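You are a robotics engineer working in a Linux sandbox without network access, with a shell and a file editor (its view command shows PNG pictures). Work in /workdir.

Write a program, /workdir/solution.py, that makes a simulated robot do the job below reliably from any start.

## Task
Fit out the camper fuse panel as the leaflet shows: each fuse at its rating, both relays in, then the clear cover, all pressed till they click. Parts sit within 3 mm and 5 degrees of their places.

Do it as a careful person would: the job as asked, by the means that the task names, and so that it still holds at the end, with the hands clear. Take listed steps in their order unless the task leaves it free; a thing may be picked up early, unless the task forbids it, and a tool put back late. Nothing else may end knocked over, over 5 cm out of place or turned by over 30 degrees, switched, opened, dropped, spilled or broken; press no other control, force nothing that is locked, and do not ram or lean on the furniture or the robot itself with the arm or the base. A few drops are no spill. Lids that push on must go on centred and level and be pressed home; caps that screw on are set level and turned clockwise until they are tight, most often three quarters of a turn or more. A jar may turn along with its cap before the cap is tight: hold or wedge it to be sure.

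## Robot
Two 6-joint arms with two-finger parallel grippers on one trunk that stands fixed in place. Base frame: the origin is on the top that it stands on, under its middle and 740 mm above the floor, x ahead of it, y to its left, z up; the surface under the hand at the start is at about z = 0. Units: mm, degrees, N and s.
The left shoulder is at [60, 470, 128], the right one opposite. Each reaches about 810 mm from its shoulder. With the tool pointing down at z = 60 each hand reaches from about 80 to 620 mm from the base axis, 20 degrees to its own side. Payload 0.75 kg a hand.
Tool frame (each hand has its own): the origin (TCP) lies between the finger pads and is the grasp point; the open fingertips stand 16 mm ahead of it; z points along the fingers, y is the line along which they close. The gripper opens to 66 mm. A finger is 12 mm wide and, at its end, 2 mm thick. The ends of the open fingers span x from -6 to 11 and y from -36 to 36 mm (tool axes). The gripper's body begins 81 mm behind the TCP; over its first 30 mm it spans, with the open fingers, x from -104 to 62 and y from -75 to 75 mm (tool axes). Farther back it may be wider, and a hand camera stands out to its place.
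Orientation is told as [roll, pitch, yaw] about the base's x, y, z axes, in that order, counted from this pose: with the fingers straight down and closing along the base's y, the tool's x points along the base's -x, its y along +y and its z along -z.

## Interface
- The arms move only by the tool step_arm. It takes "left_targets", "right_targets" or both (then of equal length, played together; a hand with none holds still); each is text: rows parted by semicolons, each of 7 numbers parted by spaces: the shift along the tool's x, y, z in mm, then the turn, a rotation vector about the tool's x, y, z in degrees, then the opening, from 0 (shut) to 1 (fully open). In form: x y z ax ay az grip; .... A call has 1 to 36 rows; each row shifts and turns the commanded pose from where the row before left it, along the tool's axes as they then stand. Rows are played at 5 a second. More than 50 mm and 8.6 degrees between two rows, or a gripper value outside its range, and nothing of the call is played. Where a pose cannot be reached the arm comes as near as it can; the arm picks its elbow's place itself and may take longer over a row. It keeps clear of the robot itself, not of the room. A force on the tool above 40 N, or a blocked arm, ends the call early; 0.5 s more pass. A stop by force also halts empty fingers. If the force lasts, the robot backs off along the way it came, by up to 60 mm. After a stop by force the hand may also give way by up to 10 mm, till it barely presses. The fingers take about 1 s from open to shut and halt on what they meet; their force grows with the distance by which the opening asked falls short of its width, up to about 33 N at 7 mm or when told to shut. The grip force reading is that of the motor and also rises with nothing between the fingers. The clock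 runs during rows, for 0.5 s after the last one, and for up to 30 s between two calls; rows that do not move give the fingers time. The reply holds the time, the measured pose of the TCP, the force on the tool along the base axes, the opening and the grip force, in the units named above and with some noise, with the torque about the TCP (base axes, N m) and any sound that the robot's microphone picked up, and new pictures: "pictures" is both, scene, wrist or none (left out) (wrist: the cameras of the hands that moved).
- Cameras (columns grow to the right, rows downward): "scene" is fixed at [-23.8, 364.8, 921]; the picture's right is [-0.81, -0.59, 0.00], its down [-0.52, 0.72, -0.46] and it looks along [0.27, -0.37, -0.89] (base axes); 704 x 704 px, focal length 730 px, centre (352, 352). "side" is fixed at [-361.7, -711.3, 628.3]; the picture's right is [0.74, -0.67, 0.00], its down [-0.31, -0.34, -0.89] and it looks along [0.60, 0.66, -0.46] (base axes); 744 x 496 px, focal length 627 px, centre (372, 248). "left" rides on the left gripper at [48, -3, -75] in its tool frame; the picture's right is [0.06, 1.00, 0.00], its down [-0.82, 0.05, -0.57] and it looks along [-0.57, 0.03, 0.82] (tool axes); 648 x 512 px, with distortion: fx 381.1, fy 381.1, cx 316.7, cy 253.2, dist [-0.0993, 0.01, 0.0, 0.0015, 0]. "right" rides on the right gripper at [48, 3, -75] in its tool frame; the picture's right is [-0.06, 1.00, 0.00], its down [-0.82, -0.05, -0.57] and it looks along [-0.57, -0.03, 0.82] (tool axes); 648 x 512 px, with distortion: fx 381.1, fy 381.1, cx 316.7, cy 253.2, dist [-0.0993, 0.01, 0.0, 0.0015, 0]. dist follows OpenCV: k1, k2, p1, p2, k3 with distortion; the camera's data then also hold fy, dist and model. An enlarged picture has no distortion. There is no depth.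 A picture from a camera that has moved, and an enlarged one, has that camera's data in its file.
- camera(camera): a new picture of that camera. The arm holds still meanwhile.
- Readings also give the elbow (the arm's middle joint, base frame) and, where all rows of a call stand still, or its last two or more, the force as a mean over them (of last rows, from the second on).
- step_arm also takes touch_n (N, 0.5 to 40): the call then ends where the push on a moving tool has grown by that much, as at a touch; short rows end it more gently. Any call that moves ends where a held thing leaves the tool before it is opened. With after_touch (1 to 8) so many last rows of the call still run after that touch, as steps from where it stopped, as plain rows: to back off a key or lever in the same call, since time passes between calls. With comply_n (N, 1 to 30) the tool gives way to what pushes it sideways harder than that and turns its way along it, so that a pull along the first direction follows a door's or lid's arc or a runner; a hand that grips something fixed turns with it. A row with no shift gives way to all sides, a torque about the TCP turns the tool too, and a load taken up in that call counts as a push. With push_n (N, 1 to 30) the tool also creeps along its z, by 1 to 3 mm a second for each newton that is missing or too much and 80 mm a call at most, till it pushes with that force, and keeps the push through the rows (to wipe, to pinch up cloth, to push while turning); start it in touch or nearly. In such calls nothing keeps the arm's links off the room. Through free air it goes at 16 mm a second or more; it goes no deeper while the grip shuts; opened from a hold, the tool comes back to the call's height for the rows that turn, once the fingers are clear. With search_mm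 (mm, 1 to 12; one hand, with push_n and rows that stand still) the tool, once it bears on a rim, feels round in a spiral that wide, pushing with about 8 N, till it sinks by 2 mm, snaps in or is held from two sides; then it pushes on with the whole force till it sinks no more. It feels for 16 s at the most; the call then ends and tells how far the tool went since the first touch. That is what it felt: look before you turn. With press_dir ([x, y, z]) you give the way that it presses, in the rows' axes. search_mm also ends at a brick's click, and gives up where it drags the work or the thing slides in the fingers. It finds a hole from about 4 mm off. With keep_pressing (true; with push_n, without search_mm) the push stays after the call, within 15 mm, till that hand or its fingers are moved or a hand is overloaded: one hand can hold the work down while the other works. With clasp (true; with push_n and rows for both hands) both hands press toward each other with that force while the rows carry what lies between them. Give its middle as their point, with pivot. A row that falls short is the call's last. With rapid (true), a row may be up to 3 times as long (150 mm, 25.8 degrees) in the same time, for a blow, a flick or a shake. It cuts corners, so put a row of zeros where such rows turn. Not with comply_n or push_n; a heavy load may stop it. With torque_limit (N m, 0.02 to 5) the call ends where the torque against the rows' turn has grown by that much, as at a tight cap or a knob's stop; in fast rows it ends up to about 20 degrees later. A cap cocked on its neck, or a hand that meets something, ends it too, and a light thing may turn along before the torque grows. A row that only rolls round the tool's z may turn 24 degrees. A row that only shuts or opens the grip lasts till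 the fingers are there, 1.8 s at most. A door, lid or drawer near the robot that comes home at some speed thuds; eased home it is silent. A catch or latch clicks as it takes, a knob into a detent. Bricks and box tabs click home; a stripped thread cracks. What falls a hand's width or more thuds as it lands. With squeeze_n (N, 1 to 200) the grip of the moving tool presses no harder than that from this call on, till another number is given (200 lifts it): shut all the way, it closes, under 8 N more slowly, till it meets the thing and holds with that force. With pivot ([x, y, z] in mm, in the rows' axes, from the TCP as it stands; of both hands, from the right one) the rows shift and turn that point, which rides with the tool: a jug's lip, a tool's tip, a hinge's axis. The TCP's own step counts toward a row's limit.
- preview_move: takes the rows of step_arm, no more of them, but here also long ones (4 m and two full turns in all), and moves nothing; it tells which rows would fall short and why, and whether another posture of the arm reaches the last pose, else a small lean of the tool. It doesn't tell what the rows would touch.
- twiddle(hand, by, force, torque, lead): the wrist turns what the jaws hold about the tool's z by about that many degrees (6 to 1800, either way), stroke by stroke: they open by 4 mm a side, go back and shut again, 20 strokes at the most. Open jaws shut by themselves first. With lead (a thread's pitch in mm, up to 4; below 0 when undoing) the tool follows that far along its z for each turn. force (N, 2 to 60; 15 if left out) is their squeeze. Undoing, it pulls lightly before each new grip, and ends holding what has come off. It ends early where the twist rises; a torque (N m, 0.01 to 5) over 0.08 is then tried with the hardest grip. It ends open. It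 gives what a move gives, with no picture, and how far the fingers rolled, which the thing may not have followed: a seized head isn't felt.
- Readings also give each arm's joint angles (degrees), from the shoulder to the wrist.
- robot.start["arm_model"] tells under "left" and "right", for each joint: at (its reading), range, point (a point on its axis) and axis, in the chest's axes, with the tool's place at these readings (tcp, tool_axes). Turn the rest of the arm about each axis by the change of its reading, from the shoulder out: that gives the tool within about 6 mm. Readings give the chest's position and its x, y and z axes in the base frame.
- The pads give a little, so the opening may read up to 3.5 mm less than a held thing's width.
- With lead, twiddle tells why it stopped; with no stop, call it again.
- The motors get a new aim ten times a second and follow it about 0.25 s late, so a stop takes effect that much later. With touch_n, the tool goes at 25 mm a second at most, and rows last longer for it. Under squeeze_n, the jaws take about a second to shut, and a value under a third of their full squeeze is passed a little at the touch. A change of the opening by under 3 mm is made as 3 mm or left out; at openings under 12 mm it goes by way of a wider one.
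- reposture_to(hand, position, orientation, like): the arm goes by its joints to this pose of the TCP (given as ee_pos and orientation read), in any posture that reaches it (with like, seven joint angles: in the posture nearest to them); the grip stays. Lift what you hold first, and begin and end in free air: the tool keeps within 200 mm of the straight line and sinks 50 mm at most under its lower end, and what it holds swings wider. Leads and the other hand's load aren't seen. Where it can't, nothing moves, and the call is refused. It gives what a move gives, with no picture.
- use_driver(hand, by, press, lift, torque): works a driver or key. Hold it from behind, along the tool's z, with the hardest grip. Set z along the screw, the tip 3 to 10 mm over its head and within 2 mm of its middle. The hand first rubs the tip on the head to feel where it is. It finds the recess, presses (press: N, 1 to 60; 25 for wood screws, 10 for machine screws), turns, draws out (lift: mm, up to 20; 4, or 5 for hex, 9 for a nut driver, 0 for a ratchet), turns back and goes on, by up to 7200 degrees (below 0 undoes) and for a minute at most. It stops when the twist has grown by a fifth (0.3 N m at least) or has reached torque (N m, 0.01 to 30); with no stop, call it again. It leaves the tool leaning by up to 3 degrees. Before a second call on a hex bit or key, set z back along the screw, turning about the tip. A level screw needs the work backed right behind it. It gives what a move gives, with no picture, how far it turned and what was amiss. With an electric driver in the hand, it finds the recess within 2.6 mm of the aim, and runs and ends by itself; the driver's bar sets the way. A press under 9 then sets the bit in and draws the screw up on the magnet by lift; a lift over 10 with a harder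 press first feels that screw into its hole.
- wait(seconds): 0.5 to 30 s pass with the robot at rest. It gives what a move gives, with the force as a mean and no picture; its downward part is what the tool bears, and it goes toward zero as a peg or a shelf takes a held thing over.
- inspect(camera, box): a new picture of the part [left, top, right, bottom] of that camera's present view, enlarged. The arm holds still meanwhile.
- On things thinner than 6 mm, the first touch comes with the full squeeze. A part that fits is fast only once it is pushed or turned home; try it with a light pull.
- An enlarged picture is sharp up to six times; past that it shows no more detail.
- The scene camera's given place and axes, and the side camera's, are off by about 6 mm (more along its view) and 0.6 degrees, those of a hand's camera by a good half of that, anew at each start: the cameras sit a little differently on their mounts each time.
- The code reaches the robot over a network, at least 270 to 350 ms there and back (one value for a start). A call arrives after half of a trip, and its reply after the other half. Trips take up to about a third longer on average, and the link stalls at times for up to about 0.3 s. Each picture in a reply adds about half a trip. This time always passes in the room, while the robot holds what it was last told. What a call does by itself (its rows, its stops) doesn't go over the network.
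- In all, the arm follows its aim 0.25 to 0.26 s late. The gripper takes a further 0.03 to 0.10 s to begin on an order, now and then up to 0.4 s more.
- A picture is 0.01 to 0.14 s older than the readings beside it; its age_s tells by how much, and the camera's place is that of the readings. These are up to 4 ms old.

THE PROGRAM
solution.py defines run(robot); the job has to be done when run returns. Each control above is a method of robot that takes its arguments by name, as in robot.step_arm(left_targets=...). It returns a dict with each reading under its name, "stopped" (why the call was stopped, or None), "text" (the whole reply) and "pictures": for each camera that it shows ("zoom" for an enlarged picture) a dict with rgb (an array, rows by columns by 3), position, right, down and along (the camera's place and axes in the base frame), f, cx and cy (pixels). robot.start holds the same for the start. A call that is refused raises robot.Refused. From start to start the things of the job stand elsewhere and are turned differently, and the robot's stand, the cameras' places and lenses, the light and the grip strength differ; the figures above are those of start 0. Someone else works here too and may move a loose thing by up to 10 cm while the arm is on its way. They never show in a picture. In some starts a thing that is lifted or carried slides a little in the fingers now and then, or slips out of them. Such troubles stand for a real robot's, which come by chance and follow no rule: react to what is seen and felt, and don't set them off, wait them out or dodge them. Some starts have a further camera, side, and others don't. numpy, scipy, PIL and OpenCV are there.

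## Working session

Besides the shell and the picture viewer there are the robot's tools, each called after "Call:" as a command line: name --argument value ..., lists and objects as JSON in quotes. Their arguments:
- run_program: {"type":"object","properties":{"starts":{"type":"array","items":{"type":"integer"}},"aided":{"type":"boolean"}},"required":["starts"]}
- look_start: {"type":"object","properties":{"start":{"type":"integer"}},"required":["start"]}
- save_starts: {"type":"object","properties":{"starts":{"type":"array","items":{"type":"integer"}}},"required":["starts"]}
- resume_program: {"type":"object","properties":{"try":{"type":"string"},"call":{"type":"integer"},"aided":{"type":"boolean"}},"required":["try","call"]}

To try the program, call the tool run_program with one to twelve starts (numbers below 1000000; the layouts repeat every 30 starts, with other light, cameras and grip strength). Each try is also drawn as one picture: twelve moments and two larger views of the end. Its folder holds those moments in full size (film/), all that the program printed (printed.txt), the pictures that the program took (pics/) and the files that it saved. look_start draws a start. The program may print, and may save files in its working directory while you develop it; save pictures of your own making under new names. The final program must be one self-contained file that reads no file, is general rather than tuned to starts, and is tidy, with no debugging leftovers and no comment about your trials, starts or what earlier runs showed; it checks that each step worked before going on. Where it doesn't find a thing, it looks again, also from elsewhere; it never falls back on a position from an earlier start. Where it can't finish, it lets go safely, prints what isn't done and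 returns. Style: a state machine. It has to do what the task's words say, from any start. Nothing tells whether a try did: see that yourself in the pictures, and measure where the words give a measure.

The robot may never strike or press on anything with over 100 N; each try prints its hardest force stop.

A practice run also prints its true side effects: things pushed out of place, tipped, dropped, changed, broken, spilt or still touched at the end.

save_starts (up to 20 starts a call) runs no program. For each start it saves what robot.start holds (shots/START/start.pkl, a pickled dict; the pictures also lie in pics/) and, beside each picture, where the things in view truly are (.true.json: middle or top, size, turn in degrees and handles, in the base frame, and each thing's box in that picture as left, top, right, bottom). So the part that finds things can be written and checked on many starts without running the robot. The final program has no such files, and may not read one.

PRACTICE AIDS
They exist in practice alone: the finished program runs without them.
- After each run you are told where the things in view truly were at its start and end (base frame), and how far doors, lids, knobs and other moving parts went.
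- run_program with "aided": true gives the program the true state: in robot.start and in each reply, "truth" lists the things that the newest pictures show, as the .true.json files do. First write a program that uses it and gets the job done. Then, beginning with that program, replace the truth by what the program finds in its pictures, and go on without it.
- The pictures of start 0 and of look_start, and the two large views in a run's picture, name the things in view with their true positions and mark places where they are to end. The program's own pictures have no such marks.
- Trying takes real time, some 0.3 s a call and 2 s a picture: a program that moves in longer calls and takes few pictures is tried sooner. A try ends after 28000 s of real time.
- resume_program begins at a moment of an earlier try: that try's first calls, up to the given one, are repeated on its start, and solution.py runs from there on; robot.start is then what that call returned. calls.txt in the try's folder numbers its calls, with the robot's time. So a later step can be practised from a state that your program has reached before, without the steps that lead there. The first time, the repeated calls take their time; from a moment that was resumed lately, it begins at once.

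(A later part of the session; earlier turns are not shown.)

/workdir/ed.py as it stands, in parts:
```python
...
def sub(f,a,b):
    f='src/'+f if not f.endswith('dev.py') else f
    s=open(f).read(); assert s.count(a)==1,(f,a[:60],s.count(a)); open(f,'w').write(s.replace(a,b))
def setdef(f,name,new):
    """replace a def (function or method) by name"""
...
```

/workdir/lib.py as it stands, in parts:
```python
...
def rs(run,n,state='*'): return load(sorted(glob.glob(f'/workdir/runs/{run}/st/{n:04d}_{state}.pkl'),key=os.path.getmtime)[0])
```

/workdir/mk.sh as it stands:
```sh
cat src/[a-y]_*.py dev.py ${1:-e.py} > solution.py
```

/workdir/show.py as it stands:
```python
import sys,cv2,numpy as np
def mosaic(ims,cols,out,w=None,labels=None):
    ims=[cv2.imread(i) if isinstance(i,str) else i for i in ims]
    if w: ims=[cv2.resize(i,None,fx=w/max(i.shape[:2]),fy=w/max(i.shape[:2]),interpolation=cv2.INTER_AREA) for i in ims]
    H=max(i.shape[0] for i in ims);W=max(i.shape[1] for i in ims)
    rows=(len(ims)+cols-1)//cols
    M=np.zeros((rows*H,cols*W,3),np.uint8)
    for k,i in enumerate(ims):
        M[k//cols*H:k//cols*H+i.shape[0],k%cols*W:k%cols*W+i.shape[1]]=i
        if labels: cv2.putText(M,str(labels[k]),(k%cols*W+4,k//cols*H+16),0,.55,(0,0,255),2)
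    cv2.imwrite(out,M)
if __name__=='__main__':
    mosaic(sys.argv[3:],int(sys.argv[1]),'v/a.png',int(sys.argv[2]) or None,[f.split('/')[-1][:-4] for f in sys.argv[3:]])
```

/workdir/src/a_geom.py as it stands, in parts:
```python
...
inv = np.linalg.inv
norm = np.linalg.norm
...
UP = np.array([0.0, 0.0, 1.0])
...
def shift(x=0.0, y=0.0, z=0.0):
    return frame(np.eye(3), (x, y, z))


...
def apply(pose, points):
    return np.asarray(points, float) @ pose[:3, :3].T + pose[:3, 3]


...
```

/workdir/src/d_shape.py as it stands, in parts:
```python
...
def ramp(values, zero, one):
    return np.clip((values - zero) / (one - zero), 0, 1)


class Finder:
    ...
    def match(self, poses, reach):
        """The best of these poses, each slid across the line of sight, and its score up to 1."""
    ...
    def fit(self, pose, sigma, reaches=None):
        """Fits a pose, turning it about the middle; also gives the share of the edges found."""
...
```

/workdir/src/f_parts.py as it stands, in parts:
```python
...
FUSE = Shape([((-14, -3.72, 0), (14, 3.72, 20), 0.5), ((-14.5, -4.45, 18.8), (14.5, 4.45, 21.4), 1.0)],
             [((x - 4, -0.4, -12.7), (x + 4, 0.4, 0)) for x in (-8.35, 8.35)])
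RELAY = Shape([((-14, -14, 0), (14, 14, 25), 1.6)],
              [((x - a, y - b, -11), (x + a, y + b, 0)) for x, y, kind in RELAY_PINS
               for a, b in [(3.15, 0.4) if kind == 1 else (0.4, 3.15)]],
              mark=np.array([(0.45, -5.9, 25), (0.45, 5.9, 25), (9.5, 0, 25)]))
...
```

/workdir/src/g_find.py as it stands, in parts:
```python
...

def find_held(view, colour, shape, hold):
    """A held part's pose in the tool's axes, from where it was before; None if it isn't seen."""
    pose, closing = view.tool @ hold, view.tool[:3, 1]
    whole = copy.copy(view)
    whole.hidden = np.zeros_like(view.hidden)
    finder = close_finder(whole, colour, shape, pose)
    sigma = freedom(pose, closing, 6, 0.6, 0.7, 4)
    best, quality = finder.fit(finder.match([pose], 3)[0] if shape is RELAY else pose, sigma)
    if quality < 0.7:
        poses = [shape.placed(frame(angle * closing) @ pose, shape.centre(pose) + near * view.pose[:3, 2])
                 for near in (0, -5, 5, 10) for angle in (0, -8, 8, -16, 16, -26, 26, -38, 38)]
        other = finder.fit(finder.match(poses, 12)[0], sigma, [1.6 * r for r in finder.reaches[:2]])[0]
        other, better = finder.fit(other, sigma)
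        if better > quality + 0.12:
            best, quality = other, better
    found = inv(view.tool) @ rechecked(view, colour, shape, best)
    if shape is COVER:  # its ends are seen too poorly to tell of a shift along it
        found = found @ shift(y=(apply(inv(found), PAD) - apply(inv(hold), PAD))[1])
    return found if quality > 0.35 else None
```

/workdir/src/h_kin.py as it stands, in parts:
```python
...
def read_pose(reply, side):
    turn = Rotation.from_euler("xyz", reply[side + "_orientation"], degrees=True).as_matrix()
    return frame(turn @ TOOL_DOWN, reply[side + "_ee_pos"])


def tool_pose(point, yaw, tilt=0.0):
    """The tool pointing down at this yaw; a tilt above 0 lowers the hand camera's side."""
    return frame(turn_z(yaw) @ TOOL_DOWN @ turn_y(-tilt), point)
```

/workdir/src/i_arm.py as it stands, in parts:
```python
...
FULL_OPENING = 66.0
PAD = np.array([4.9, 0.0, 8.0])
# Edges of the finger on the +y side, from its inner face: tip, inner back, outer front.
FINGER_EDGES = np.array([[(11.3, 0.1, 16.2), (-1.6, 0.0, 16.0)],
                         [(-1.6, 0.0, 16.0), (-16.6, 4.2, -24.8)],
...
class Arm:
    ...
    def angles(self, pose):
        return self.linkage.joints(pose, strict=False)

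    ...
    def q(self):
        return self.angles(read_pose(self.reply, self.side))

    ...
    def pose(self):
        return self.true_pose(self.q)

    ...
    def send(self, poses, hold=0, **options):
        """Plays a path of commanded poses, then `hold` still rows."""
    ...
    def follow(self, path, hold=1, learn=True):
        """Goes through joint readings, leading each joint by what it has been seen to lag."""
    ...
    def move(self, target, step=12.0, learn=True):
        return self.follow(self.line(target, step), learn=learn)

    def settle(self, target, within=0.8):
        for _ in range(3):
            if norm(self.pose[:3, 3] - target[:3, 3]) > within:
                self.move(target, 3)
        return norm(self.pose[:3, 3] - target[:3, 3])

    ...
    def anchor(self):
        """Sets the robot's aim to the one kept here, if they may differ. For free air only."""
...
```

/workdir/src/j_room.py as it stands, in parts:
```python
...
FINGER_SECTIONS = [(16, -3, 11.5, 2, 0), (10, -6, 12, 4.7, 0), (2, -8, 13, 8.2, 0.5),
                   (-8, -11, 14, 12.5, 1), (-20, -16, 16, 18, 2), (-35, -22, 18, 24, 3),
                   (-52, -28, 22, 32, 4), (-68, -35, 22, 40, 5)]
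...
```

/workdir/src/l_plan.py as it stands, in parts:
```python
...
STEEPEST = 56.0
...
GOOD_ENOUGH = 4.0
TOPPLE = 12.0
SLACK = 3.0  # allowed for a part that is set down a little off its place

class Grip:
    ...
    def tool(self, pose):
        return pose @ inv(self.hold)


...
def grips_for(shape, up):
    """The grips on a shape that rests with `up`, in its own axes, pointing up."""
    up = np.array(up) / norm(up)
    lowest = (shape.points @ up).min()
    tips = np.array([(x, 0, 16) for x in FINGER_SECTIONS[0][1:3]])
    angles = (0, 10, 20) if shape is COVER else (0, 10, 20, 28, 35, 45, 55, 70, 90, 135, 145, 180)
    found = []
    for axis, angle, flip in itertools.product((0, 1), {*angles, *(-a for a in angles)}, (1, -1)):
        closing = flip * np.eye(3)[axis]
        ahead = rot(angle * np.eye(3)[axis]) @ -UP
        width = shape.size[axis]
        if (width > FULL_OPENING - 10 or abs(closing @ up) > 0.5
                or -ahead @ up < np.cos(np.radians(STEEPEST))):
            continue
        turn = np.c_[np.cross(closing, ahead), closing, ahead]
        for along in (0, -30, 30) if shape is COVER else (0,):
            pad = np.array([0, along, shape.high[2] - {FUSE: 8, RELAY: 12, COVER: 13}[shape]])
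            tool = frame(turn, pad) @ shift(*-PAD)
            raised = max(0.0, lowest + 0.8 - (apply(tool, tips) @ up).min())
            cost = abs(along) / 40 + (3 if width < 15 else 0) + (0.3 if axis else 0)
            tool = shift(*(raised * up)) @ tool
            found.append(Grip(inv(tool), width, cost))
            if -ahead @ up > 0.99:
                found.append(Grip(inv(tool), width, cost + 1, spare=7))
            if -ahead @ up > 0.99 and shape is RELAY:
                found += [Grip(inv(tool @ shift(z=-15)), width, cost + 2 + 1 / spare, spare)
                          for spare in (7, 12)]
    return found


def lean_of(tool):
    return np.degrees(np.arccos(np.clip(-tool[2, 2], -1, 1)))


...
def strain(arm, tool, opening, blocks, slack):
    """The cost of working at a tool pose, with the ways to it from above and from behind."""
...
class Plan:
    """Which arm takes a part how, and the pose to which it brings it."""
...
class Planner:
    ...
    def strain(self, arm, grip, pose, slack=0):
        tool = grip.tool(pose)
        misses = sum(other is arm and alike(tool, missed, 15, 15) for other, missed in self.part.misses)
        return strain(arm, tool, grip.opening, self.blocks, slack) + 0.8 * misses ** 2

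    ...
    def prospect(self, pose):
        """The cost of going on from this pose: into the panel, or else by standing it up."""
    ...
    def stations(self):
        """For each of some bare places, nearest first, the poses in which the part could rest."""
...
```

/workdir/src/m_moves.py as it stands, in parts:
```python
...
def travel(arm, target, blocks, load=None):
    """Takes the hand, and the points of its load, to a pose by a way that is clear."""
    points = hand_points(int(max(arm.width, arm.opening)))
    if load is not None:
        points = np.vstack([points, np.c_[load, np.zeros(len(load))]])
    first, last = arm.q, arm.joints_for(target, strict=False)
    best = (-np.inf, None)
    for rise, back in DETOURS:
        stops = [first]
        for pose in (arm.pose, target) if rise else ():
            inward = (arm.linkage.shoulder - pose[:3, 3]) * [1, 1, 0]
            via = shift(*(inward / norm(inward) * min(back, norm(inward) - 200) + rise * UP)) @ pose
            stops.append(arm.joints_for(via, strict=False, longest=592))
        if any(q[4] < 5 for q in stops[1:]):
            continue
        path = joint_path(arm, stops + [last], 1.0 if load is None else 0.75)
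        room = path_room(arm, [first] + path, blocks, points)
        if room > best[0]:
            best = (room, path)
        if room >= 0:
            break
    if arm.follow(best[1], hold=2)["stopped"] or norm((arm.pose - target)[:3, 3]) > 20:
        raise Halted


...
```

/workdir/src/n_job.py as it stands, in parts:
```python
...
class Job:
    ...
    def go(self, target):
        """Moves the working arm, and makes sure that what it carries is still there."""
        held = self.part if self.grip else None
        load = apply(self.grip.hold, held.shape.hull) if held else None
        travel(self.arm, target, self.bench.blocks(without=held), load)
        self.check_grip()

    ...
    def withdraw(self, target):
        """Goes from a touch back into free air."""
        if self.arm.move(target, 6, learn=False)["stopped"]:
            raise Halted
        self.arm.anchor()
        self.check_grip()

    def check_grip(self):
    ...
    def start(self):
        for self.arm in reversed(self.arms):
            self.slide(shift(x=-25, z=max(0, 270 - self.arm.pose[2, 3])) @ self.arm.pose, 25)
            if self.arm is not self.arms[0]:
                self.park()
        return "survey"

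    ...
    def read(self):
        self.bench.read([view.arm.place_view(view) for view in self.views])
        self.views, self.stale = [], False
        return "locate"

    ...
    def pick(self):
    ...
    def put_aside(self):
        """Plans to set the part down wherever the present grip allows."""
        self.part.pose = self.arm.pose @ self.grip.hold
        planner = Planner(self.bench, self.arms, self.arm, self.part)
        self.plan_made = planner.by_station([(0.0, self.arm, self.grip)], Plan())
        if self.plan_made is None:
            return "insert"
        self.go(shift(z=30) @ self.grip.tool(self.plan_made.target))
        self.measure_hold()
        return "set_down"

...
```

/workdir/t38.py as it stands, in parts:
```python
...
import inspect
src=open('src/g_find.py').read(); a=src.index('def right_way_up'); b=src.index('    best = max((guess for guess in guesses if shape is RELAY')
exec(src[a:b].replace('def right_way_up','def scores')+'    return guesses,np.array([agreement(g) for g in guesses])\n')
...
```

```bash
cd /workdir; cat > t45.py <<'EOF'
from lib import *
for r in sys.argv[1:]:
  for f in sorted(glob.glob(f'runs/{r}/st/0*.pkl')):
    n=int(f.split('/')[-1][:4]); st=f.split('_')[-1][:-4]
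    if st in('calibrate','read','plan','part','start'): continue
    job,st=rs(r,n,st)
    a=job.arm
    if a is None: continue
    print(n,st,a.side[0],'lead',(a.angles(a.command)-a.q)[:3],'q',a.q[:3].round(),'F',a.force,'lag',a.lag[1][1:3],a.lag[-1][1:3])
EOF
python t45.py 036_start2 | head -90
```

```text
3 survey l lead [ 0.43 -0.89 -1.07] q [44. 11. 69.] F [ 0.7  0.7 -6.4] lag [0.8  0.42] [-0.86 -0.81]
39 locate l lead [-0.29  0.84 -1.01] q [54. 31. 54.] F [-7.3 10.  -4.2] lag [0.63 0.09] [-1.25 -0.66]
41 pick l lead [-0.07 -1.16  0.18] q [69.  9. 98.] F [  4.6 -10.    1. ] lag [0.63 0.15] [-1.2  -0.66]
49 carry l lead [-0.39 -1.31 -0.55] q [ 69.  11. 105.] F [ 0.5  0.1 -7. ] lag [0.8  0.36] [-1.2  -0.66]
52 insert l lead [-0.55  0.92 -1.06] q [54. 34. 67.] F [-9.5 13.  -2. ] lag [0.87 0.36] [-1.2 -0.9]
65 press l lead [-0.19 -1.54 -0.66] q [54. 33. 68.] F [-2.4  1.3 -5.5] lag [0.67 0.41] [-1.33 -0.9 ]
82 locate l lead [ 0.22 -1.54 -0.45] q [54. 33. 66.] F [-1.   1.6 -6.8] lag [0.92 0.33] [-1.33 -0.99]
84 pick l lead [ 0.06 -1.18  0.39] q [73. 13. 92.] F [  4.3 -12.3   1.1] lag [0.92 0.37] [-1.24 -0.99]
91 carry l lead [-0.13 -1.16 -0.43] q [73. 16. 97.] F [-0.1  1.1 -5.9] lag [0.84 0.38] [-1.24 -0.99]
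94 insert l lead [-0.25  0.56 -0.02] q [56. 40. 55.] F [-10.   14.7  -2.6] lag [0.68 0.38] [-1.24 -0.4 ]
107 press l lead [-0.27 -1.62 -0.69] q [56. 38. 60.] F [-1.5  1.5 -5.9] lag [0.68 0.73] [-1.43 -0.4 ]
121 locate l lead [ 0.19 -1.99  0.4 ] q [56. 40. 54.] F [ 2.  -1.8 -5.4] lag [0.76 0.17] [-1.43 -1.01]
123 pick l lead [ 0.15 -0.46 -0.16] q [ 54.  -8. 118.] F [ 5.5 -7.7  0.5] lag [ 0.76 -0.03] [-0.85 -1.01]
131 carry l lead [ 0.22 -0.51 -0.8 ] q [ 60.   1. 119.] F [-0.3  0.  -7. ] lag [1.36 0.1 ] [-0.85 -1.01]
135 insert l lead [-0.08  0.82  0.55] q [55. 37. 63.] F [ 2.2 -2.5  3.9] lag [1.03 0.37] [-0.85 -1.01]
148 press l lead [-0.2  -1.81 -0.23] q [55. 34. 67.] F [-1.1  1.  -5.6] lag [0.9  0.58] [-0.85 -0.92]
164 locate l lead [-0.04 -1.44 -0.96] q [56. 38. 59.] F [-1.3  1.1 -6.5] lag [1.06 0.21] [-0.85 -0.95]
166 pick l lead [-0.16 -0.49  0.27] q [ 47. -12. 123.] F [ 4.4 -6.7  0.5] lag [1.06 0.25] [-0.63 -0.95]
173 carry l lead [ 0.22 -0.54 -0.88] q [ 40. -10. 132.] F [-0.5  0.6 -7.2] lag [1.01 0.15] [-0.63 -0.95]
177 insert l lead [0.17 0.65 0.65] q [57. 43. 51.] F [0.9 0.  2.6] lag [0.79 0.45] [-0.63 -0.95]
193 press l lead [-0.22 -0.02 -1.44] q [57. 38. 60.] F [-8.9 13.3 -3.1] lag [0.49 0.41] [-0.91 -0.25]
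194 recover l lead [-0.15 -2.6  -0.17] q [55. 38. 63.] F [  7.4 -10.7  -0.3] lag [0.49 0.06] [-1.61 -0.25]
195 survey l lead [-0.13 -2.76 -1.03] q [55. 38. 58.] F [-0.3  1.  -6.1] lag [0.49 0.06] [-2.3  -0.72]
214 locate r lead [ 0.08  1.12 -0.82] q [60. 13. 57.] F [-5.5 -8.6 -6.6] lag [1.1  0.13] [-0.63 -0.76]
216 press r lead [-0.24  0.69 -0.68] q [58. 38. 55.] F [ -8.3 -13.5  -2.3] lag [0.85 0.13] [-0.63 -0.71]
238 locate r lead [-0.17  0.22  0.37] q [58. 36. 61.] F [ -7.3 -13.1  -3.5] lag [0.85 0.17] [-1.64 -0.71]
240 pick r lead [ 0.04  0.47 -0.24] q [70. 45. 51.] F [ -5.7 -15.3  -1.1] lag [0.62 0.17] [-1.64 -0.43]
250 carry r lead [-0.06 -2.1  -0.19] q [80. 48. 45.] F [ 0.4 -1.8 -6.2] lag [0.36 0.56] [-2.24  0.04]
253 insert r lead [-0.22  0.94 -0.13] q [50. 16. 99.] F [1.3 0.9 5.7] lag [0.71 0.15] [-2.24  0.04]
265 press r lead [-0.11 -1.37  0.31] q [ 49.  13. 103.] F [ 7.2  8.8 -2.8] lag [0.8 0.2] [-2.24  0.04]
283 locate r lead [ 0.24 -1.27 -1.06] q [54. 24. 81.] F [-0.2 -0.6 -6. ] lag [ 1.11 -0.17] [-2.24 -0.66]
285 pick r lead [-0.18 -0.9  -0.02] q [ 77.   6. 107.] F [3.2 9.8 0.8] lag [ 1.11 -0.08] [-1.54 -0.66]
287 locate r lead [-0.13  0.82 -0.56] q [ 62.  25. 104.] F [-4.6 -6.2  2.3] lag [ 0.94 -0.08] [-1.54 -0.6 ]
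289 survey r lead [-0.2  -1.1   0.01] q [ 77.   7. 107.] F [ 3.9 10.3 -0.5] lag [ 0.94 -0.03] [-1.28 -0.6 ]
309 locate l lead [-0.01  0.09 -1.15] q [54.  3. 72.] F [-6.   7.2 -7.1] lag [ 0.09 -0.42] [-1.49 -1.15]
311 pick l lead [ 0.31 -0.22 -0.77] q [77. 33. 66.] F [-1.7  8.3  0.6] lag [-0.1  -0.42] [-1.49 -0.92]
322 carry l lead [ 0.11 -3.21 -0.23] q [68. 41. 71.] F [-1.2  2.2 -6.3] lag [-0.45  0.85] [-2.89 -0.56]Traceback (most recent call last):
  File "/workdir/t45.py", line 6, in <module>
    job,st=rs(r,n,st)
           ~~^^^^^^^^
  File "/workdir/lib.py", line 68, in rs
    def rs(run,n,state='*'): return load(sorted(glob.glob(f'/workdir/runs/{run}/st/{n:04d}_{state}.pkl'),key=os.path.getmtime)[0])
                                         ~~~~~~~~~~~~~~~~~~~~~~~~~~~~~~~~~~~~~~~~~~~~~~~~~~~~~~~~~~~~~~~~~~~~~~~~~~~~~~~~~~~~~^^^
IndexError: list index out of range
```

```bash
cd /workdir; cat > e.py <<'EOF'
def run(robot):
    np.set_printoptions(suppress=True,precision=2,linewidth=200)
    arm=Arm(robot,'left')
    def show(t): print(t,'read',read_pose(arm.reply,arm.side)[:3,3],'cmd',arm.command[:3,3],'lead',arm.angles(arm.command)-arm.q,'F',arm.force,arm.reply['stopped'])
    arm.move(tool_pose((350,-20,150),90,-10),20); show('there')
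    q0=arm.angles(arm.command)
    def cycle(t):
        out=[]
        for s in (1,-1):
            arm.send([arm.linkage.pose(q0+s*np.array([3,3,3,3,3,3])*k) for k in (0.5,1,1)],1)
            arm.send([arm.linkage.pose(q0+s*np.array([3,3,3,3,3,3])*k) for k in (0.6,0.3,0)],3); out.append(q0-arm.q); show('   ')
        print(t,'centre',np.mean(out,0),'half',(out[1]-out[0])/2)
    cycle('clean')
    arm.adrift=True; arm.anchor(); show('anchor'); print([l for l in arm.reply['text'].split('\n') if not l.startswith(('left_','right','chest'))])
    cycle('after anchor')
    arm.send([shift(z=z)@arm.command for z in (5,10,20)],2)
    arm.adrift=True; arm.anchor(); show('anchor')
    cycle('after anchor 2')
    arm.send([shift(z=-z)@arm.command for z in (5,10,20)],2)
    arm.adrift=True; arm.anchor(); show('anchor')
    cycle('after anchor 3')
    for s in (1,-1,1):
        arm.send([shift(z=s*2*i)@arm.command for i in range(1,12)],touch_n=0.5); show('touch')
        cycle('after touch')
EOF
sh mk.sh
```

```text
(no output)
```

Call:
run_program --starts '[2]' --aided true

```text
start 2: the program crashed; ended at 10 s after 6 calls; force stops 1, the hardest at 40 N; side effects: none; picture: runs/038_start2/film.png
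truly, at the start (base frame, mm): blue blade fuse middle [242.0, 257.0, 24.0], turned -109.0 degrees; yellow blade fuse middle [229.0, 219.0, 24.0], turned -109.0 degrees; orange blade fuse middle [203.0, 143.0, 24.0], turned -109.0 degrees; green blade fuse middle [189.0, 106.0, 24.0], turned -109.0 degrees; red blade fuse middle [176.0, 68.0, 24.0], turned -109.0 degrees; cube relay middle [98.0, -79.0, 14.0], turned 173.0 degrees; cube relay middle [178.0, -279.0, 14.0], turned 57.0 degrees; clear fuse cover middle [364.0, -304.0, 20.0], turned 11.0 degrees; relay holder middle [225.0, -125.0, 10.0], turned -90.0 degrees; purple blade fuse middle [216.0, 181.0, 24.0], turned -109.0 degrees; fuse holder middle [209.0, 162.0, 10.0], turned -109.0 degrees; leaflet middle [589.0, -21.0, 133.0], turned -87.0 degrees; padlock middle [640.0, 470.0, 8.0], turned -50.0 degrees
truly, at the end (base frame, mm): blue blade fuse middle [242.0, 257.0, 24.0], turned -109.0 degrees; yellow blade fuse middle [229.0, 219.0, 24.0], turned -109.0 degrees; orange blade fuse middle [203.0, 143.0, 24.0], turned -109.0 degrees; green blade fuse middle [189.0, 106.0, 24.0], turned -109.0 degrees; red blade fuse middle [176.0, 68.0, 24.0], turned -109.0 degrees; cube relay middle [98.0, -79.0, 14.0], turned 173.0 degrees; cube relay middle [178.0, -279.0, 14.0], turned 57.0 degrees; clear fuse cover middle [364.0, -304.0, 20.0], turned 11.0 degrees; leaflet middle [589.0, -21.0, 133.0], turned -87.0 degrees; relay holder middle [225.0, -125.0, 10.0], turned -90.0 degrees; purple blade fuse middle [216.0, 181.0, 24.0], turned -109.0 degrees; fuse holder middle [209.0, 162.0, 10.0], turned -109.0 degrees
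there read [357.   28.9 164.5] cmd [349.55 -21.19 144.33] lead [  3.7    8.46 -10.9   -0.34  -0.34  24.85] F [-9.7 15.5 -4.4] None
    read [380.9  14.5 191.5] cmd [349.55 -21.19 144.33] lead [ 5.42  6.51 -3.05 -2.06 -0.07 28.32] F [-18.1  14.4 -18.5] None
    read [391.9   9.  191.5] cmd [349.55 -21.19 144.33] lead [ 5.2   4.79 -0.11  0.12  0.44 15.76] F [ 5.3 10.  -0.7] None
clean centre [ 5.31  5.65 -1.58 -0.97  0.19 22.04] half [-0.11 -0.86  1.47  1.09  0.25 -6.28]
Traceback (most recent call last):
  File "solution.py", line 2251, in run
    arm.adrift=True; arm.anchor(); show('anchor'); print([l for l in arm.reply['text'].split('\n') if not l.startswith(('left_','right','chest'))])
                     ~~~~~~~~~~^^
  File "solution.py", line 1205, in anchor
    self.reply = self.robot.reposture_to(
                 ~~~~~~~~~~~~~~~~~~~~~~~^
Refused: it found no way there; nothing moved
```

```bash
cd /workdir; python - <<'EOF'
s=open('e.py').read()
s=s.replace("    arm=Arm(robot,'left')\n","    job=Job(robot); job.start(); arm=job.arms[0]\n").replace("arm.move(tool_pose((350,-20,150),90,-10),20)","job.go(tool_pose((350,-20,150),90,-10))")
open('e.py','w').write(s)
EOF
sh mk.sh
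```

```text
(no output)
```

Call:
run_program --starts '[2]' --aided true

```text
start 2: the program ran to its end; ended at 76 s after 40 calls; force stops 0; side effects: none; picture: runs/039_start2/film.png
truly, at the start (base frame, mm): blue blade fuse middle [242.0, 257.0, 24.0], turned -109.0 degrees; yellow blade fuse middle [229.0, 219.0, 24.0], turned -109.0 degrees; orange blade fuse middle [203.0, 143.0, 24.0], turned -109.0 degrees; green blade fuse middle [189.0, 106.0, 24.0], turned -109.0 degrees; red blade fuse middle [176.0, 68.0, 24.0], turned -109.0 degrees; cube relay middle [98.0, -79.0, 14.0], turned 173.0 degrees; cube relay middle [178.0, -279.0, 14.0], turned 57.0 degrees; clear fuse cover middle [364.0, -304.0, 20.0], turned 11.0 degrees; relay holder middle [225.0, -125.0, 10.0], turned -90.0 degrees; purple blade fuse middle [216.0, 181.0, 24.0], turned -109.0 degrees; fuse holder middle [209.0, 162.0, 10.0], turned -109.0 degrees; leaflet middle [589.0, -21.0, 133.0], turned -87.0 degrees; padlock middle [640.0, 470.0, 8.0], turned -50.0 degrees
truly, at the end (base frame, mm): blue blade fuse middle [242.0, 257.0, 24.0], turned -109.0 degrees; yellow blade fuse middle [229.0, 219.0, 24.0], turned -109.0 degrees; orange blade fuse middle [203.0, 143.0, 24.0], turned -109.0 degrees; green blade fuse middle [189.0, 106.0, 24.0], turned -109.0 degrees; red blade fuse middle [176.0, 68.0, 24.0], turned -109.0 degrees; cube relay middle [98.0, -79.0, 14.0], turned 173.0 degrees; cube relay middle [178.0, -279.0, 14.0], turned 57.0 degrees; clear fuse cover middle [364.0, -304.0, 20.0], turned 11.0 degrees; relay holder middle [225.0, -125.0, 10.0], turned -90.0 degrees; leaflet middle [589.0, -21.0, 133.0], turned -87.0 degrees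; fuse holder middle [209.0, 162.0, 10.0], turned -109.0 degrees; purple blade fuse middle [216.0, 181.0, 24.0], turned -109.0 degrees; safety goggles middle [620.0, -550.0, 37.0], turned -76.0 degrees
.  -22.5 138.2] cmd [348.86 -24.11 146.09] lead [ 0.14 -0.25 -0.99  0.11  0.6   0.17] F [-4.9  9.3 -2.2] None
after anchor 2 centre [ 0.01 -1.54 -1.03  0.03  0.29  0.03] half [0.14 1.28 0.04 0.07 0.31 0.13]
anchor read [349.  -21.7 117. ] cmd [348.86 -24.11 126.09] lead [ 0.1  -0.77 -0.21  0.13 -0.35 -0.22] F [-1.3  2.   0.9] None
    read [345.8 -22.8 112.8] cmd [348.86 -24.11 146.09] lead [-0.15 -3.11 -0.38 -0.12 -0.46 -0.16] F [ 0.1 -0.9 -5.1] None
    read [349.8 -21.8 143. ] cmd [348.86 -24.11 146.09] lead [ 0.15  0.16 -0.84  0.14  0.3   0.32] F [ 1.3 -1.2  3.5] None
after anchor 3 centre [ 0.   -1.47 -0.61  0.01 -0.08  0.08] half [ 0.15  1.64 -0.23  0.13  0.38  0.24]
touch read [349.5 -21.4 146.9] cmd [349.5 -21.4 146.9] lead [0. 0. 0. 0. 0. 0.] F [-10.5  15.2  -5.5] stopped in row 3 (left hand): the force on the tool changed by as much as was asked; the commanded pose now lies on the row's line, as far along as the tool got
    read [346.  -25.8 123. ] cmd [348.86 -24.11 146.09] lead [-0.3  -2.76  0.86 -0.08 -0.83 -0.73] F [-1.3  3.1 -5.5] None
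    read [349.2 -26.3 152.5] cmd [348.86 -24.11 146.09] lead [-0.12 -0.5   2.11  0.11 -1.19 -0.36] F [ 0.9 -1.7  3.9] None
after touch centre [-0.21 -1.63  1.49  0.01 -1.01 -0.54] half [ 0.09  1.13  0.63  0.1  -0.18  0.18]
touch read [348.2 -24.9 154.7] cmd [348.2 -24.9 154.7] lead [0. 0. 0. 0. 0. 0.] F [-10.9  16.6  -6.1] stopped in row 2 (left hand): the force on the tool changed by as much as was asked; the commanded pose now lies on the row's line, as far along as the tool got
    read [345.8 -23.3 125.7] cmd [348.86 -24.11 146.09] lead [-0.14 -2.71  1.3  -0.22 -1.88 -0.72] F [ 0.4 -0.5 -5.2] None
    read [352.  -25.7 153.7] cmd [348.86 -24.11 146.09] lead [ 0.22 -1.09  3.42 -0.11 -2.04 -0.08] F [ 0.  -0.2  2.7] None
after touch centre [ 0.04 -1.9   2.36 -0.17 -1.96 -0.4 ] half [ 0.18  0.81  1.06  0.05 -0.08  0.32]
touch read [351.3 -24.7 152.9] cmd [351.3 -24.7 152.9] lead [0. 0. 0. 0. 0. 0.] F [-7.8 13.8 -5.9] stopped in row 2 (left hand): the force on the tool changed by as much as was asked; the commanded pose now lies on the row's line, as far along as the tool got
    read [341.2 -24.9 129.8] cmd [348.86 -24.11 146.09] lead [-0.75 -2.18  1.12  0.17 -1.98 -1.27] F [-0.1 -1.6 -4.3] None
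    read [347.9 -26.5 157.7] cmd [348.86 -24.11 146.09] lead [-0.39 -0.26  2.67  0.53 -1.73 -0.41] F [ 0.8 -0.8  2.3] None
after touch centre [-0.57 -1.22  1.9   0.35 -1.85 -0.84] half [0.18 0.96 0.77 0.18 0.13 0.43]
```

```bash
cd /workdir; cut -c1-200 runs/039_start2/printed.txt | head -22; grep -h -o "the commanded pose[^']*" runs/03[0-6]*/printed.txt runs/03[0-6]*/log.txt | sort | uniq -c
```

```text
there read [350.7 -22.3 148.1] cmd [348.86 -24.11 146.09] lead [ 0.06  0.55 -0.62  0.54  0.4   0.16] F [-0.8  1.6  0.6] None
    read [345.4 -26.8 127.3] cmd [348.86 -24.11 146.09] lead [-0.46 -2.1   0.41  0.06 -0.28 -0.2 ] F [  8.5 -14.1   1.9] None
    read [351.7 -24.5 151.8] cmd [348.86 -24.11 146.09] lead [0.1  0.3  0.48 0.36 0.16 0.31] F [ 1.8 -2.6  3.1] None
clean centre [-0.18 -0.9   0.44  0.21 -0.06  0.06] half [0.28 1.2  0.03 0.15 0.22 0.26]
anchor read [349.3 -23.4 142.9] cmd [348.86 -24.11 146.09] lead [ 0.04 -0.11 -0.38  0.11  0.2   0.19] F [ 1.3 -3.4  4.2] None
['t: 22.5']
    read [344.4 -22.7 111. ] cmd [348.86 -24.11 146.09] lead [-0.25 -2.98 -0.96 -0.15 -0.15 -0.12] F [ 0.8 -0.4 -4.1] None
    read [350.1 -23.9 143.9] cmd [348.86 -24.11 146.09] lead [ 0.08 -0.44  0.41  0.12 -0.26  0.09] F [ 2.5 -2.5  3. ] None
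after anchor centre [-0.09 -1.71 -0.27 -0.02 -0.2  -0.02] half [ 0.16  1.27  0.69  0.14 -0.05  0.1 ]
anchor read [349.4 -22.9 157.8] cmd [348.86 -24.11 166.09] lead [ 0.08 -0.56 -0.48  0.09  0.03  0.19] F [-9.4 15.4 -6.2] None
    read [345.9 -22.  112. ] cmd [348.86 -24.11 146.09] lead [-0.13 -2.82 -1.07 -0.04 -0.01 -0.1 ] F [-0.2  0.5 -4.7] None
    read [350.  -22.5 138.2] cmd [348.86 -24.11 146.09] lead [ 0.14 -0.25 -0.99  0.11  0.6   0.17] F [-4.9  9.3 -2.2] None
after anchor 2 centre [ 0.01 -1.54 -1.03  0.03  0.29  0.03] half [0.14 1.28 0.04 0.07 0.31 0.13]
anchor read [349.  -21.7 117. ] cmd [348.86 -24.11 126.09] lead [ 0.1  -0.77 -0.21  0.13 -0.35 -0.22] F [-1.3  2.   0.9] None
    read [345.8 -22.8 112.8] cmd [348.86 -24.11 146.09] lead [-0.15 -3.11 -0.38 -0.12 -0.46 -0.16] F [ 0.1 -0.9 -5.1] None
    read [349.8 -21.8 143. ] cmd [348.86 -24.11 146.09] lead [ 0.15  0.16 -0.84  0.14  0.3   0.32] F [ 1.3 -1.2  3.5] None
after anchor 3 centre [ 0.   -1.47 -0.61  0.01 -0.08  0.08] half [ 0.15  1.64 -0.23  0.13  0.38  0.24]
touch read [349.5 -21.4 146.9] cmd [349.5 -21.4 146.9] lead [0. 0. 0. 0. 0. 0.] F [-10.5  15.2  -5.5] stopped in row 3 (left hand): the force on the tool changed by as much as was asked; the commanded
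    read [346.  -25.8 123. ] cmd [348.86 -24.11 146.09] lead [-0.3  -2.76  0.86 -0.08 -0.83 -0.73] F [-1.3  3.1 -5.5] None
    read [349.2 -26.3 152.5] cmd [348.86 -24.11 146.09] lead [-0.12 -0.5   2.11  0.11 -1.19 -0.36] F [ 0.9 -1.7  3.9] None
after touch centre [-0.21 -1.63  1.49  0.01 -1.01 -0.54] half [ 0.09  1.13  0.63  0.1  -0.18  0.18]
touch read [348.2 -24.9 154.7] cmd [348.2 -24.9 154.7] lead [0. 0. 0. 0. 0. 0.] F [-10.9  16.6  -6.1] stopped in row 2 (left hand): the force on the tool changed by as much as was asked; the commanded
```

```bash
cd /workdir; cat t19.py; python t19.py 2>&1 | tail -32
```

```text
from lib import *
def desc(p,part):
    T=p.grip.tool(part.pose); U=p.grip.tool(p.target)
    sg=lambda T:int(round(lean_of(T)*np.sign(-T[2,0]+1e-6)))
    return f"{p.arm.side[0]}{sg(T)}>{sg(U)}:{p.cost:.1f}"+('' if p.final else ('S' if p.target[2,2]>.9 else 'L')+str(p.target[:2,3].round().astype(int)))
for i in (map(int,sys.argv[1:]) if sys.argv[1:] else range(30)):
    A,B=truebench(i); act=A[0]; s=f'{i}: '; t0=time.time()
    for part in B.parts:
        for k in range(4):
            p=Planner(B,A,act,part).plan()
            if p is None: s+='NONE '; break
            s+=desc(p,part)+' '; act=p.arm; part.pose=p.target
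            if p.final: break
        part.pose=B.panel@part.seat; s+='| '
    print(s,round(time.time()-t0,1))
0: l0>0:0.0 | l0>0:0.0 | l-10>-10:0.1 | l-10>-10:0.2 | r0>0:0.4 | l45>-45:4.0S[220  40] r0>0:0.4 | r0>0:6.2L[ 272 -240] r55>-35:2.7 | r0>0:0.0 |  6.4
1: l-10>-10:0.1 | l20>20:0.5 | r-20>-20:0.9 | r-28>-28:1.4 | r0>0:0.0 | l0>0:4.2L[134  11] r-35>55:3.1 | r55>-35:2.7 | r0>0:0.0 |  2.9
2: l0>0:0.0 | l0>0:0.0 | l-10>-10:0.1 | l-10>-10:0.2 | l-20>-20:0.5 | r45>-45:2.9 | r0>0:4.2L[ 191 -286] r55>-35:2.7 | r0>0:0.0 |  2.2
3: l0>0:0.0 | l-10>-10:0.1 | l-20>-20:0.5 | l-20>-20:0.9 | r-10>-10:0.7 | l0>0:4.0L[174 -29] r45>-45:2.9 | r0>0:6.1L[ 306 -291] r45>-45:2.5 | r0>0:0.0 |  4.5
4: l0>0:0.0 | l-10>-10:0.1 | l-20>-20:0.5 | l-20>-20:0.9 | r0>0:0.4 | r45>-45:4.6S[ 140 -160] r0>0:0.0 | r0>0:4.2L[ 134 -149] r-35>55:2.7 | r10>10:0.1 |  4.3
5: l-10>-10:0.4 | r0>0:0.4 | r-20>-20:0.5 | r-28>-28:1.1 | r0>0:0.0 | r0>0:4.2L[134  11] r-35>55:2.7 | r0>0:4.0L[ 146 -251] r45>-45:2.5 | r0>0:0.0 |  4.5
6: l0>0:0.0 | l10>10:0.1 | l-20>-20:0.5 | l-20>-20:0.9 | r0>0:0.4 | r45>-45:2.5 | r45>-45:4.0S[ 180 -280] r0>0:0.0 | r0>0:0.0 |  2.4
7: l-10>-10:0.1 | l20>20:0.5 | l-20>-20:0.9 | l-28>-28:1.5 | r0>0:0.4 | r0>0:5.2L[ 174 -149] r-35>55:2.7 | r45>-45:4.0S[140 -80] r0>0:0.0 | r0>0:0.0 |  4.7
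8: r0>0:0.4 | r0>0:0.0 | r-10>-10:0.1 | r-20>-20:0.5 | r0>0:0.0 | r45>-45:4.0S[ 140 -240] r0>0:0.0 | r0>0:4.2L[ 174 -189] r-35>55:2.7 | r0>0:0.0 |  4.8
9: l-10>-10:0.1 | l20>20:0.5 | r10>10:0.7 | r20>20:0.8 | r0>0:0.0 | r45>-45:4.0S[300 -40] r0>0:0.0 | r0>0:4.2L[ 254 -309] r-35>55:2.7 | r0>0:0.0 |  4.9
10: l0>0:0.0 | l0>0:0.0 | l0>0:0.0 | l0>0:0.0 | l-10>-10:0.1 | r0>0:4.4L[129 -86] r45>-45:2.5 | r0>0:4.0L[ 266 -211] r45>-45:2.5 | r0>0:0.0 |  5.2
11: l0>0:0.0 | l10>10:0.1 | l-10>-10:0.3 | l-20>-20:0.5 | r0>0:0.4 | l0>0:4.0L[254  11] r45>-45:2.9 | r45>-45:4.0S[ 220 -240] r0>0:0.0 | r0>0:0.0 |  5.6
12: l0>0:0.0 | l10>10:0.1 | l-10>-10:0.3 | l-20>-20:0.5 | r-20>-20:0.9 | r0>0:4.0L[ 186 -211] r45>-45:2.5 | r0>0:4.2L[ 254 -309] r-35>55:2.7 | r0>0:0.0 |  4.3
13: l0>0:0.0 | l-10>-10:0.1 | l-10>-10:0.3 | l-20>-20:0.5 | l-28>-28:1.0 | r-35>55:3.1 | r55>-35:2.7 | r0>0:0.0 |  0.7
14: l0>0:0.0 | l-10>-10:0.1 | l-10>-10:0.3 | l-20>-20:0.5 | r-10>-10:0.5 | r-35>55:2.9 | r0>0:4.2L[ 454 -349] r-35>55:2.7 | r0>0:0.0 |  2.2
15: l0>0:0.0 | l0>0:0.0 | l-10>-10:0.1 | l-10>-10:0.2 | l-20>-20:0.5 | r45>-45:2.9 | r0>0:4.2L[ 151 -114] r55>-35:2.7 | r0>0:0.0 |  2.9
16: l0>0:0.0 | l-10>-10:0.1 | l-10>-10:0.3 | l-20>-20:0.5 | r-10>-10:0.8 | r45>-45:2.5 | r0>0:4.0L[ 191 -114] r45>-45:2.5 | r0>0:0.0 |  2.6
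17: l0>0:0.0 | l0>0:0.0 | l0>0:0.0 | l-10>-10:0.1 | l-20>-20:0.5 | r0>0:4.6L[191 -74] r55>-35:2.7 | r0>0:4.0L[ 346 -211] r45>-45:2.5 | r-10>-10:0.1 |  6.0
18: l-10>-10:0.1 | l20>20:0.5 | l-20>-20:1.0 | l-28>-28:1.5 | r-20>-20:0.9 | r45>-45:2.5 | r35>-55:3.3 | r0>0:0.0 |  0.7
19: l0>0:0.0 | l0>0:0.0 | l-10>-10:0.1 | l-10>-10:0.2 | l-20>-20:0.5 | r45>-45:4.4S[140 -80] r0>0:0.0 | r0>0:4.0L[ 306 -251] r45>-45:2.5 | r0>0:0.0 |  5.5
20: l0>0:0.0 | l0>0:0.0 | l0>0:0.0 | l-10>-10:0.1 | l-20>-20:0.5 | r45>-45:4.4S[ 180 -160] r0>0:0.0 | r45>-45:2.5 | r-10>-10:0.1 |  3.2
21: l0>0:0.0 | l-10>-10:0.1 | l-10>-10:0.3 | l-20>-20:0.5 | r-20>-20:0.9 | r55>-35:2.7 | r45>-45:4.0S[ 220 -240] r0>0:0.0 | r0>0:0.0 |  2.7
22: l0>0:0.0 | l-10>-10:0.1 | l-10>-10:0.3 | l-20>-20:0.5 | r10>10:0.5 | r45>45:7.2L[ 174 -189] r-35>55:2.7 | r0>0:0.0 | r0>0:0.0 |  6.1
23: r0>0:0.4 | r0>0:0.0 | r20>20:0.6 | r28>28:1.4 | r0>0:0.0 | r45>-45:4.0S[ 220 -120] r0>0:0.0 | r45>-45:4.0S[ 140 -240] r0>0:0.0 | r0>0:0.0 |  5.1
24: l-10>-10:0.1 | l20>20:0.5 | l-20>-20:1.0 | l-28>-28:1.5 | r20>20:1.1 | r0>0:4.2L[311 -86] r55>-35:2.7 | r0>0:6.2L[ 311 -126] r55>-35:2.7 | r0>0:0.0 |  4.7
25: l0>0:0.0 | l-10>-10:0.1 | l-10>-10:0.3 | l-20>-20:0.5 | r-20>-20:0.9 | r0>0:4.2L[191 -74] r55>-35:2.7 | r45>-45:4.0S[ 220 -240] r0>0:0.0 | r0>0:0.0 |  5.2
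26: l0>0:0.0 | l0>0:0.0 | l0>0:0.0 | l-10>-10:0.1 | l-20>-20:0.5 | l0>0:4.4L[312  40] r45>-45:2.9 | r0>0:4.0L[ 346 -211] r45>-45:2.5 | r-10>-10:0.1 |  4.9
27: l0>0:0.0 | l0>0:0.0 | l0>0:0.0 | l-10>-10:0.1 | l-20>-20:0.5 | r0>0:4.9L[ 191 -114] r55>-35:2.7 | r0>0:6.3L[ 214 -229] r-35>55:2.7 | r-10>-10:0.1 |  6.9
28: l-10>-10:0.1 | l20>20:0.5 | r20>20:0.9 | r28>28:1.0 | r0>0:0.0 | r0>0:4.2L[272 -40] r-35>55:2.7 | r0>0:4.2L[ 174 -149] r-35>55:2.7 | r0>0:0.0 |  4.6
29: l0>0:0.0 | l-10>-10:0.1 | l-10>-10:0.3 | l-20>-20:0.5 | r-20>-20:0.9 | l0>0:4.2L[174  51] r55>-35:3.1 | r35>-55:2.7 | r0>0:0.0 |  3.6
```

```bash
cd /workdir; cat > /tmp/e1.py <<'EOF'
from ed import *
sub('g_find.py','''def find_held(view''','''def blindness(shape, hold):
    """From 0 to 1, how nearly the hand's camera looks along a held fuse, which hides its lean."""
    _, y, z = apply(inv(hold), EYE) - shape.high * UP
    return ramp(np.degrees(np.arctan2(abs(y), z)), 16, 8) if shape is FUSE else 0.0


def find_held(view''')
sub('g_find.py','''    best, quality = finder.fit(finder.match([pose], 3)[0] if shape is RELAY else pose, sigma)
''','''    first = finder.match([pose], 3)[0] if shape is RELAY else pose
    best, quality = finder.fit(first, sigma / [1 + 30 * blindness(shape, hold), 1, 1, 1, 1, 1])
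''')
sub('i_arm.py','PAD = np.array([4.9, 0.0, 8.0])\n','PAD = np.array([4.9, 0.0, 8.0])\nEYE = np.array([48.0, 0.0, -75.0])\n')
sub('l_plan.py','''            tool = shift(*(raised * up)) @ tool
''','''            tool = shift(*(raised * up)) @ tool
            cost += 1.5 * blindness(shape, inv(tool))
''')
sub('l_plan.py','''    tips = np.array([(x, 0, 16) for x in FINGER_SECTIONS[0][1:3]])
''','')
sub('l_plan.py','(apply(tool, tips) @ up)','(apply(tool, TIPS) @ up)')
sub('l_plan.py','SLACK = 3.0','TIPS = np.array([(x, 0, 16) for x in FINGER_SECTIONS[0][1:3]])\nSLACK = 3.0')
setdef('l_plan.py','by_station','''
    def by_station(self, picks, best, worst=np.inf):
        """Improves on a plan by setting the part down on the way, with one of these picks.

        A rest from which there is no way on counts as `worst`.
        """
        for tried, station in enumerate(self.stations()):
            if not picks or tried > 40 or (tried > 6 and best.cost < picks[0][0] + GOOD_ENOUGH + 1):
                break
            for rest in station:
                usable = [pick for pick in picks if lean_of(pick[2].tool(rest)) < STEEPEST]
                onward = 1.5 + min(self.prospect(rest), worst) if usable else np.inf
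                for cost, arm, grip in usable:
                    if cost + onward < best.cost:
                        fall = max(0.0, 0.5 - apply(grip.tool(rest), TIPS)[:, 2].min())
                        cost += onward + fall / 2 + self.strain(arm, grip, shift(z=2 + fall) @ rest)
                        if cost < best.cost:
                            best = Plan(cost, arm, grip, shift(z=fall) @ rest)
        return best if best.cost < np.inf else None
''')
sub('n_job.py','planner.by_station([(0.0, self.arm, self.grip)], Plan())','planner.by_station([(0.0, self.arm, self.grip)], Plan(), 2 * TOPPLE)')
sub('n_job.py','''        self.arm.anchor()
''','''        self.arm.anchor()
        self.arm.settle(target, 12)
''')
sub('m_moves.py','''    if arm.follow(best[1], hold=2)["stopped"] or norm((arm.pose - target)[:3, 3]) > 20:
''','''    if arm.follow(best[1], hold=2)["stopped"] or arm.settle(target, 12) > 20:
''')
EOF
python /tmp/e1.py; python t19.py 2>&1 | cut -d'|' -f1-5; cat t41.py
```

```text
0: l0>0:0.0 | l0>0:0.0 | l-10>-10:0.1 | l-10>-10:0.2 | r0>0:0.4 
1: l-10>-10:0.1 | l20>20:0.5 | l28>28:1.0 | l35>35:1.6 | r0>0:0.4 
2: l0>0:0.0 | l0>0:0.0 | l-10>-10:0.1 | l-10>-10:0.2 | l20>20:0.6 
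3: l0>0:0.0 | l-10>-10:0.1 | l20>20:0.5 | l28>28:1.0 | r-10>-10:0.7 
4: l0>0:0.0 | l-10>-10:0.1 | l20>20:0.5 | l28>28:1.0 | r0>0:0.4 
5: l-10>-10:0.4 | r0>0:0.4 | r20>20:0.6 | r28>28:1.4 | r0>0:0.0 
6: l0>0:0.0 | l10>10:0.1 | r-10>-10:0.5 | r20>20:0.5 | r0>0:0.0 
7: l-10>-10:0.1 | l20>20:0.5 | l28>28:1.0 | l35>35:1.6 | r0>0:0.4 
8: r0>0:0.4 | r0>0:0.0 | r-10>-10:0.1 | r20>20:0.5 | r0>0:0.0 
9: l-10>-10:0.1 | l20>20:0.5 | r10>10:0.7 | r20>20:0.8 | r0>0:0.0 
10: l0>0:0.0 | l0>0:0.0 | l0>0:0.0 | l0>0:0.0 | l-10>-10:0.1 
11: l0>0:0.0 | l10>10:0.1 | l-10>-10:0.3 | l20>20:0.7 | r0>0:0.4 
12: l0>0:0.0 | l10>10:0.1 | l-10>-10:0.3 | l20>20:0.7 | r20>20:0.9 
13: l0>0:0.0 | l-10>-10:0.1 | l-10>-10:0.3 | l20>20:0.7 | l28>28:1.2 
14: l0>0:0.0 | l-10>-10:0.1 | l-10>-10:0.3 | l20>20:0.7 | r-10>-10:0.5 
15: l0>0:0.0 | l0>0:0.0 | l-10>-10:0.1 | l-10>-10:0.2 | l20>20:0.6 
16: l0>0:0.0 | l-10>-10:0.1 | l-10>-10:0.3 | l20>20:0.7 | r-10>-10:0.8 
17: l0>0:0.0 | l0>0:0.0 | l0>0:0.0 | l-10>-10:0.1 | l20>20:0.5 
18: l-10>-10:0.1 | l20>20:0.5 | l28>28:1.0 | l35>35:1.6 | r20>20:1.0 
19: l0>0:0.0 | l0>0:0.0 | l-10>-10:0.1 | l-10>-10:0.2 | l20>20:0.6 
20: l0>0:0.0 | l0>0:0.0 | l0>0:0.0 | l-10>-10:0.1 | r-10>-10:0.5 
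21: l0>0:0.0 | l-10>-10:0.1 | l-10>-10:0.3 | l20>20:0.7 | r20>20:1.0 
22: l0>0:0.0 | l-10>-10:0.1 | l-10>-10:0.3 | l20>20:0.7 | r10>10:0.5 
23: r0>0:0.4 | r0>0:0.0 | r20>20:0.6 | r28>28:1.4 | r0>0:0.0 
24: l-10>-10:0.1 | l20>20:0.5 | l28>28:1.0 | l35>35:1.6 | r20>20:1.1 
25: l0>0:0.0 | l-10>-10:0.1 | l-10>-10:0.3 | l20>20:0.7 | r20>20:0.9 
26: l0>0:0.0 | l0>0:0.0 | l0>0:0.0 | l-10>-10:0.1 | r-10>-10:0.5 
27: l0>0:0.0 | l0>0:0.0 | l0>0:0.0 | l-10>-10:0.1 | r-10>-10:0.5 
28: l-10>-10:0.1 | l20>20:0.5 | r20>20:0.9 | r28>28:1.0 | r0>0:0.0 
29: l0>0:0.0 | l-10>-10:0.1 | l-10>-10:0.3 | l20>20:0.7 | r20>20:0.9 
from reg import *
old={}
for f in sorted(glob.glob('/workdir/src_bak2/[a-g]_*.py')): exec(compile(open(f).read(),f,'exec'),old)
D=pickle.load(open('reg.pkl','rb')); kinds=sys.argv[1].split(','); shs=sys.argv[2].split(',')
n=0
for kind,r,vn,colour,sh,P,ex in D:
    if kind not in kinds or sh not in shs or (r=='033_start8' and vn>380) or (r=='033_start10' and vn>434): continue
    v=rv(r,vn); n+=1
    if kind=='find_part':
        j,_=rs(r,ex[0],'locate'); j.bench.hide_fitted(v); c=SHAPES[sh].centre(P)
        a,qa=find_part(v,colour,SHAPES[sh],c,28,j.bench.support); b,qb=old[kind](v,colour,old[sh],c,28,j.bench.support)
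        d=twist(inv(b)@a)
        if sh=='FUSE' and abs(d[2])>90: d=twist(inv(b)@a@flat(0,0,180))
        if abs(qa-qb)>.05 or abs(d).max()>1: print(kind,r,vn,colour,round(qb,2),round(qa,2),d)
        continue
    a=globals()[kind](v,colour,SHAPES[sh],P); q=LASTQ[:2]; b=old[kind](rv(r,vn),colour,old[sh],P)
    f=lambda x:None if x is None else twist(inv(P)@x)
    if a is None or b is None or abs(twist(inv(a)@b)).max()>.8: print(kind,r,vn,colour,'old',f(b),'new',f(a),np.round(q,2))
print(n)
```

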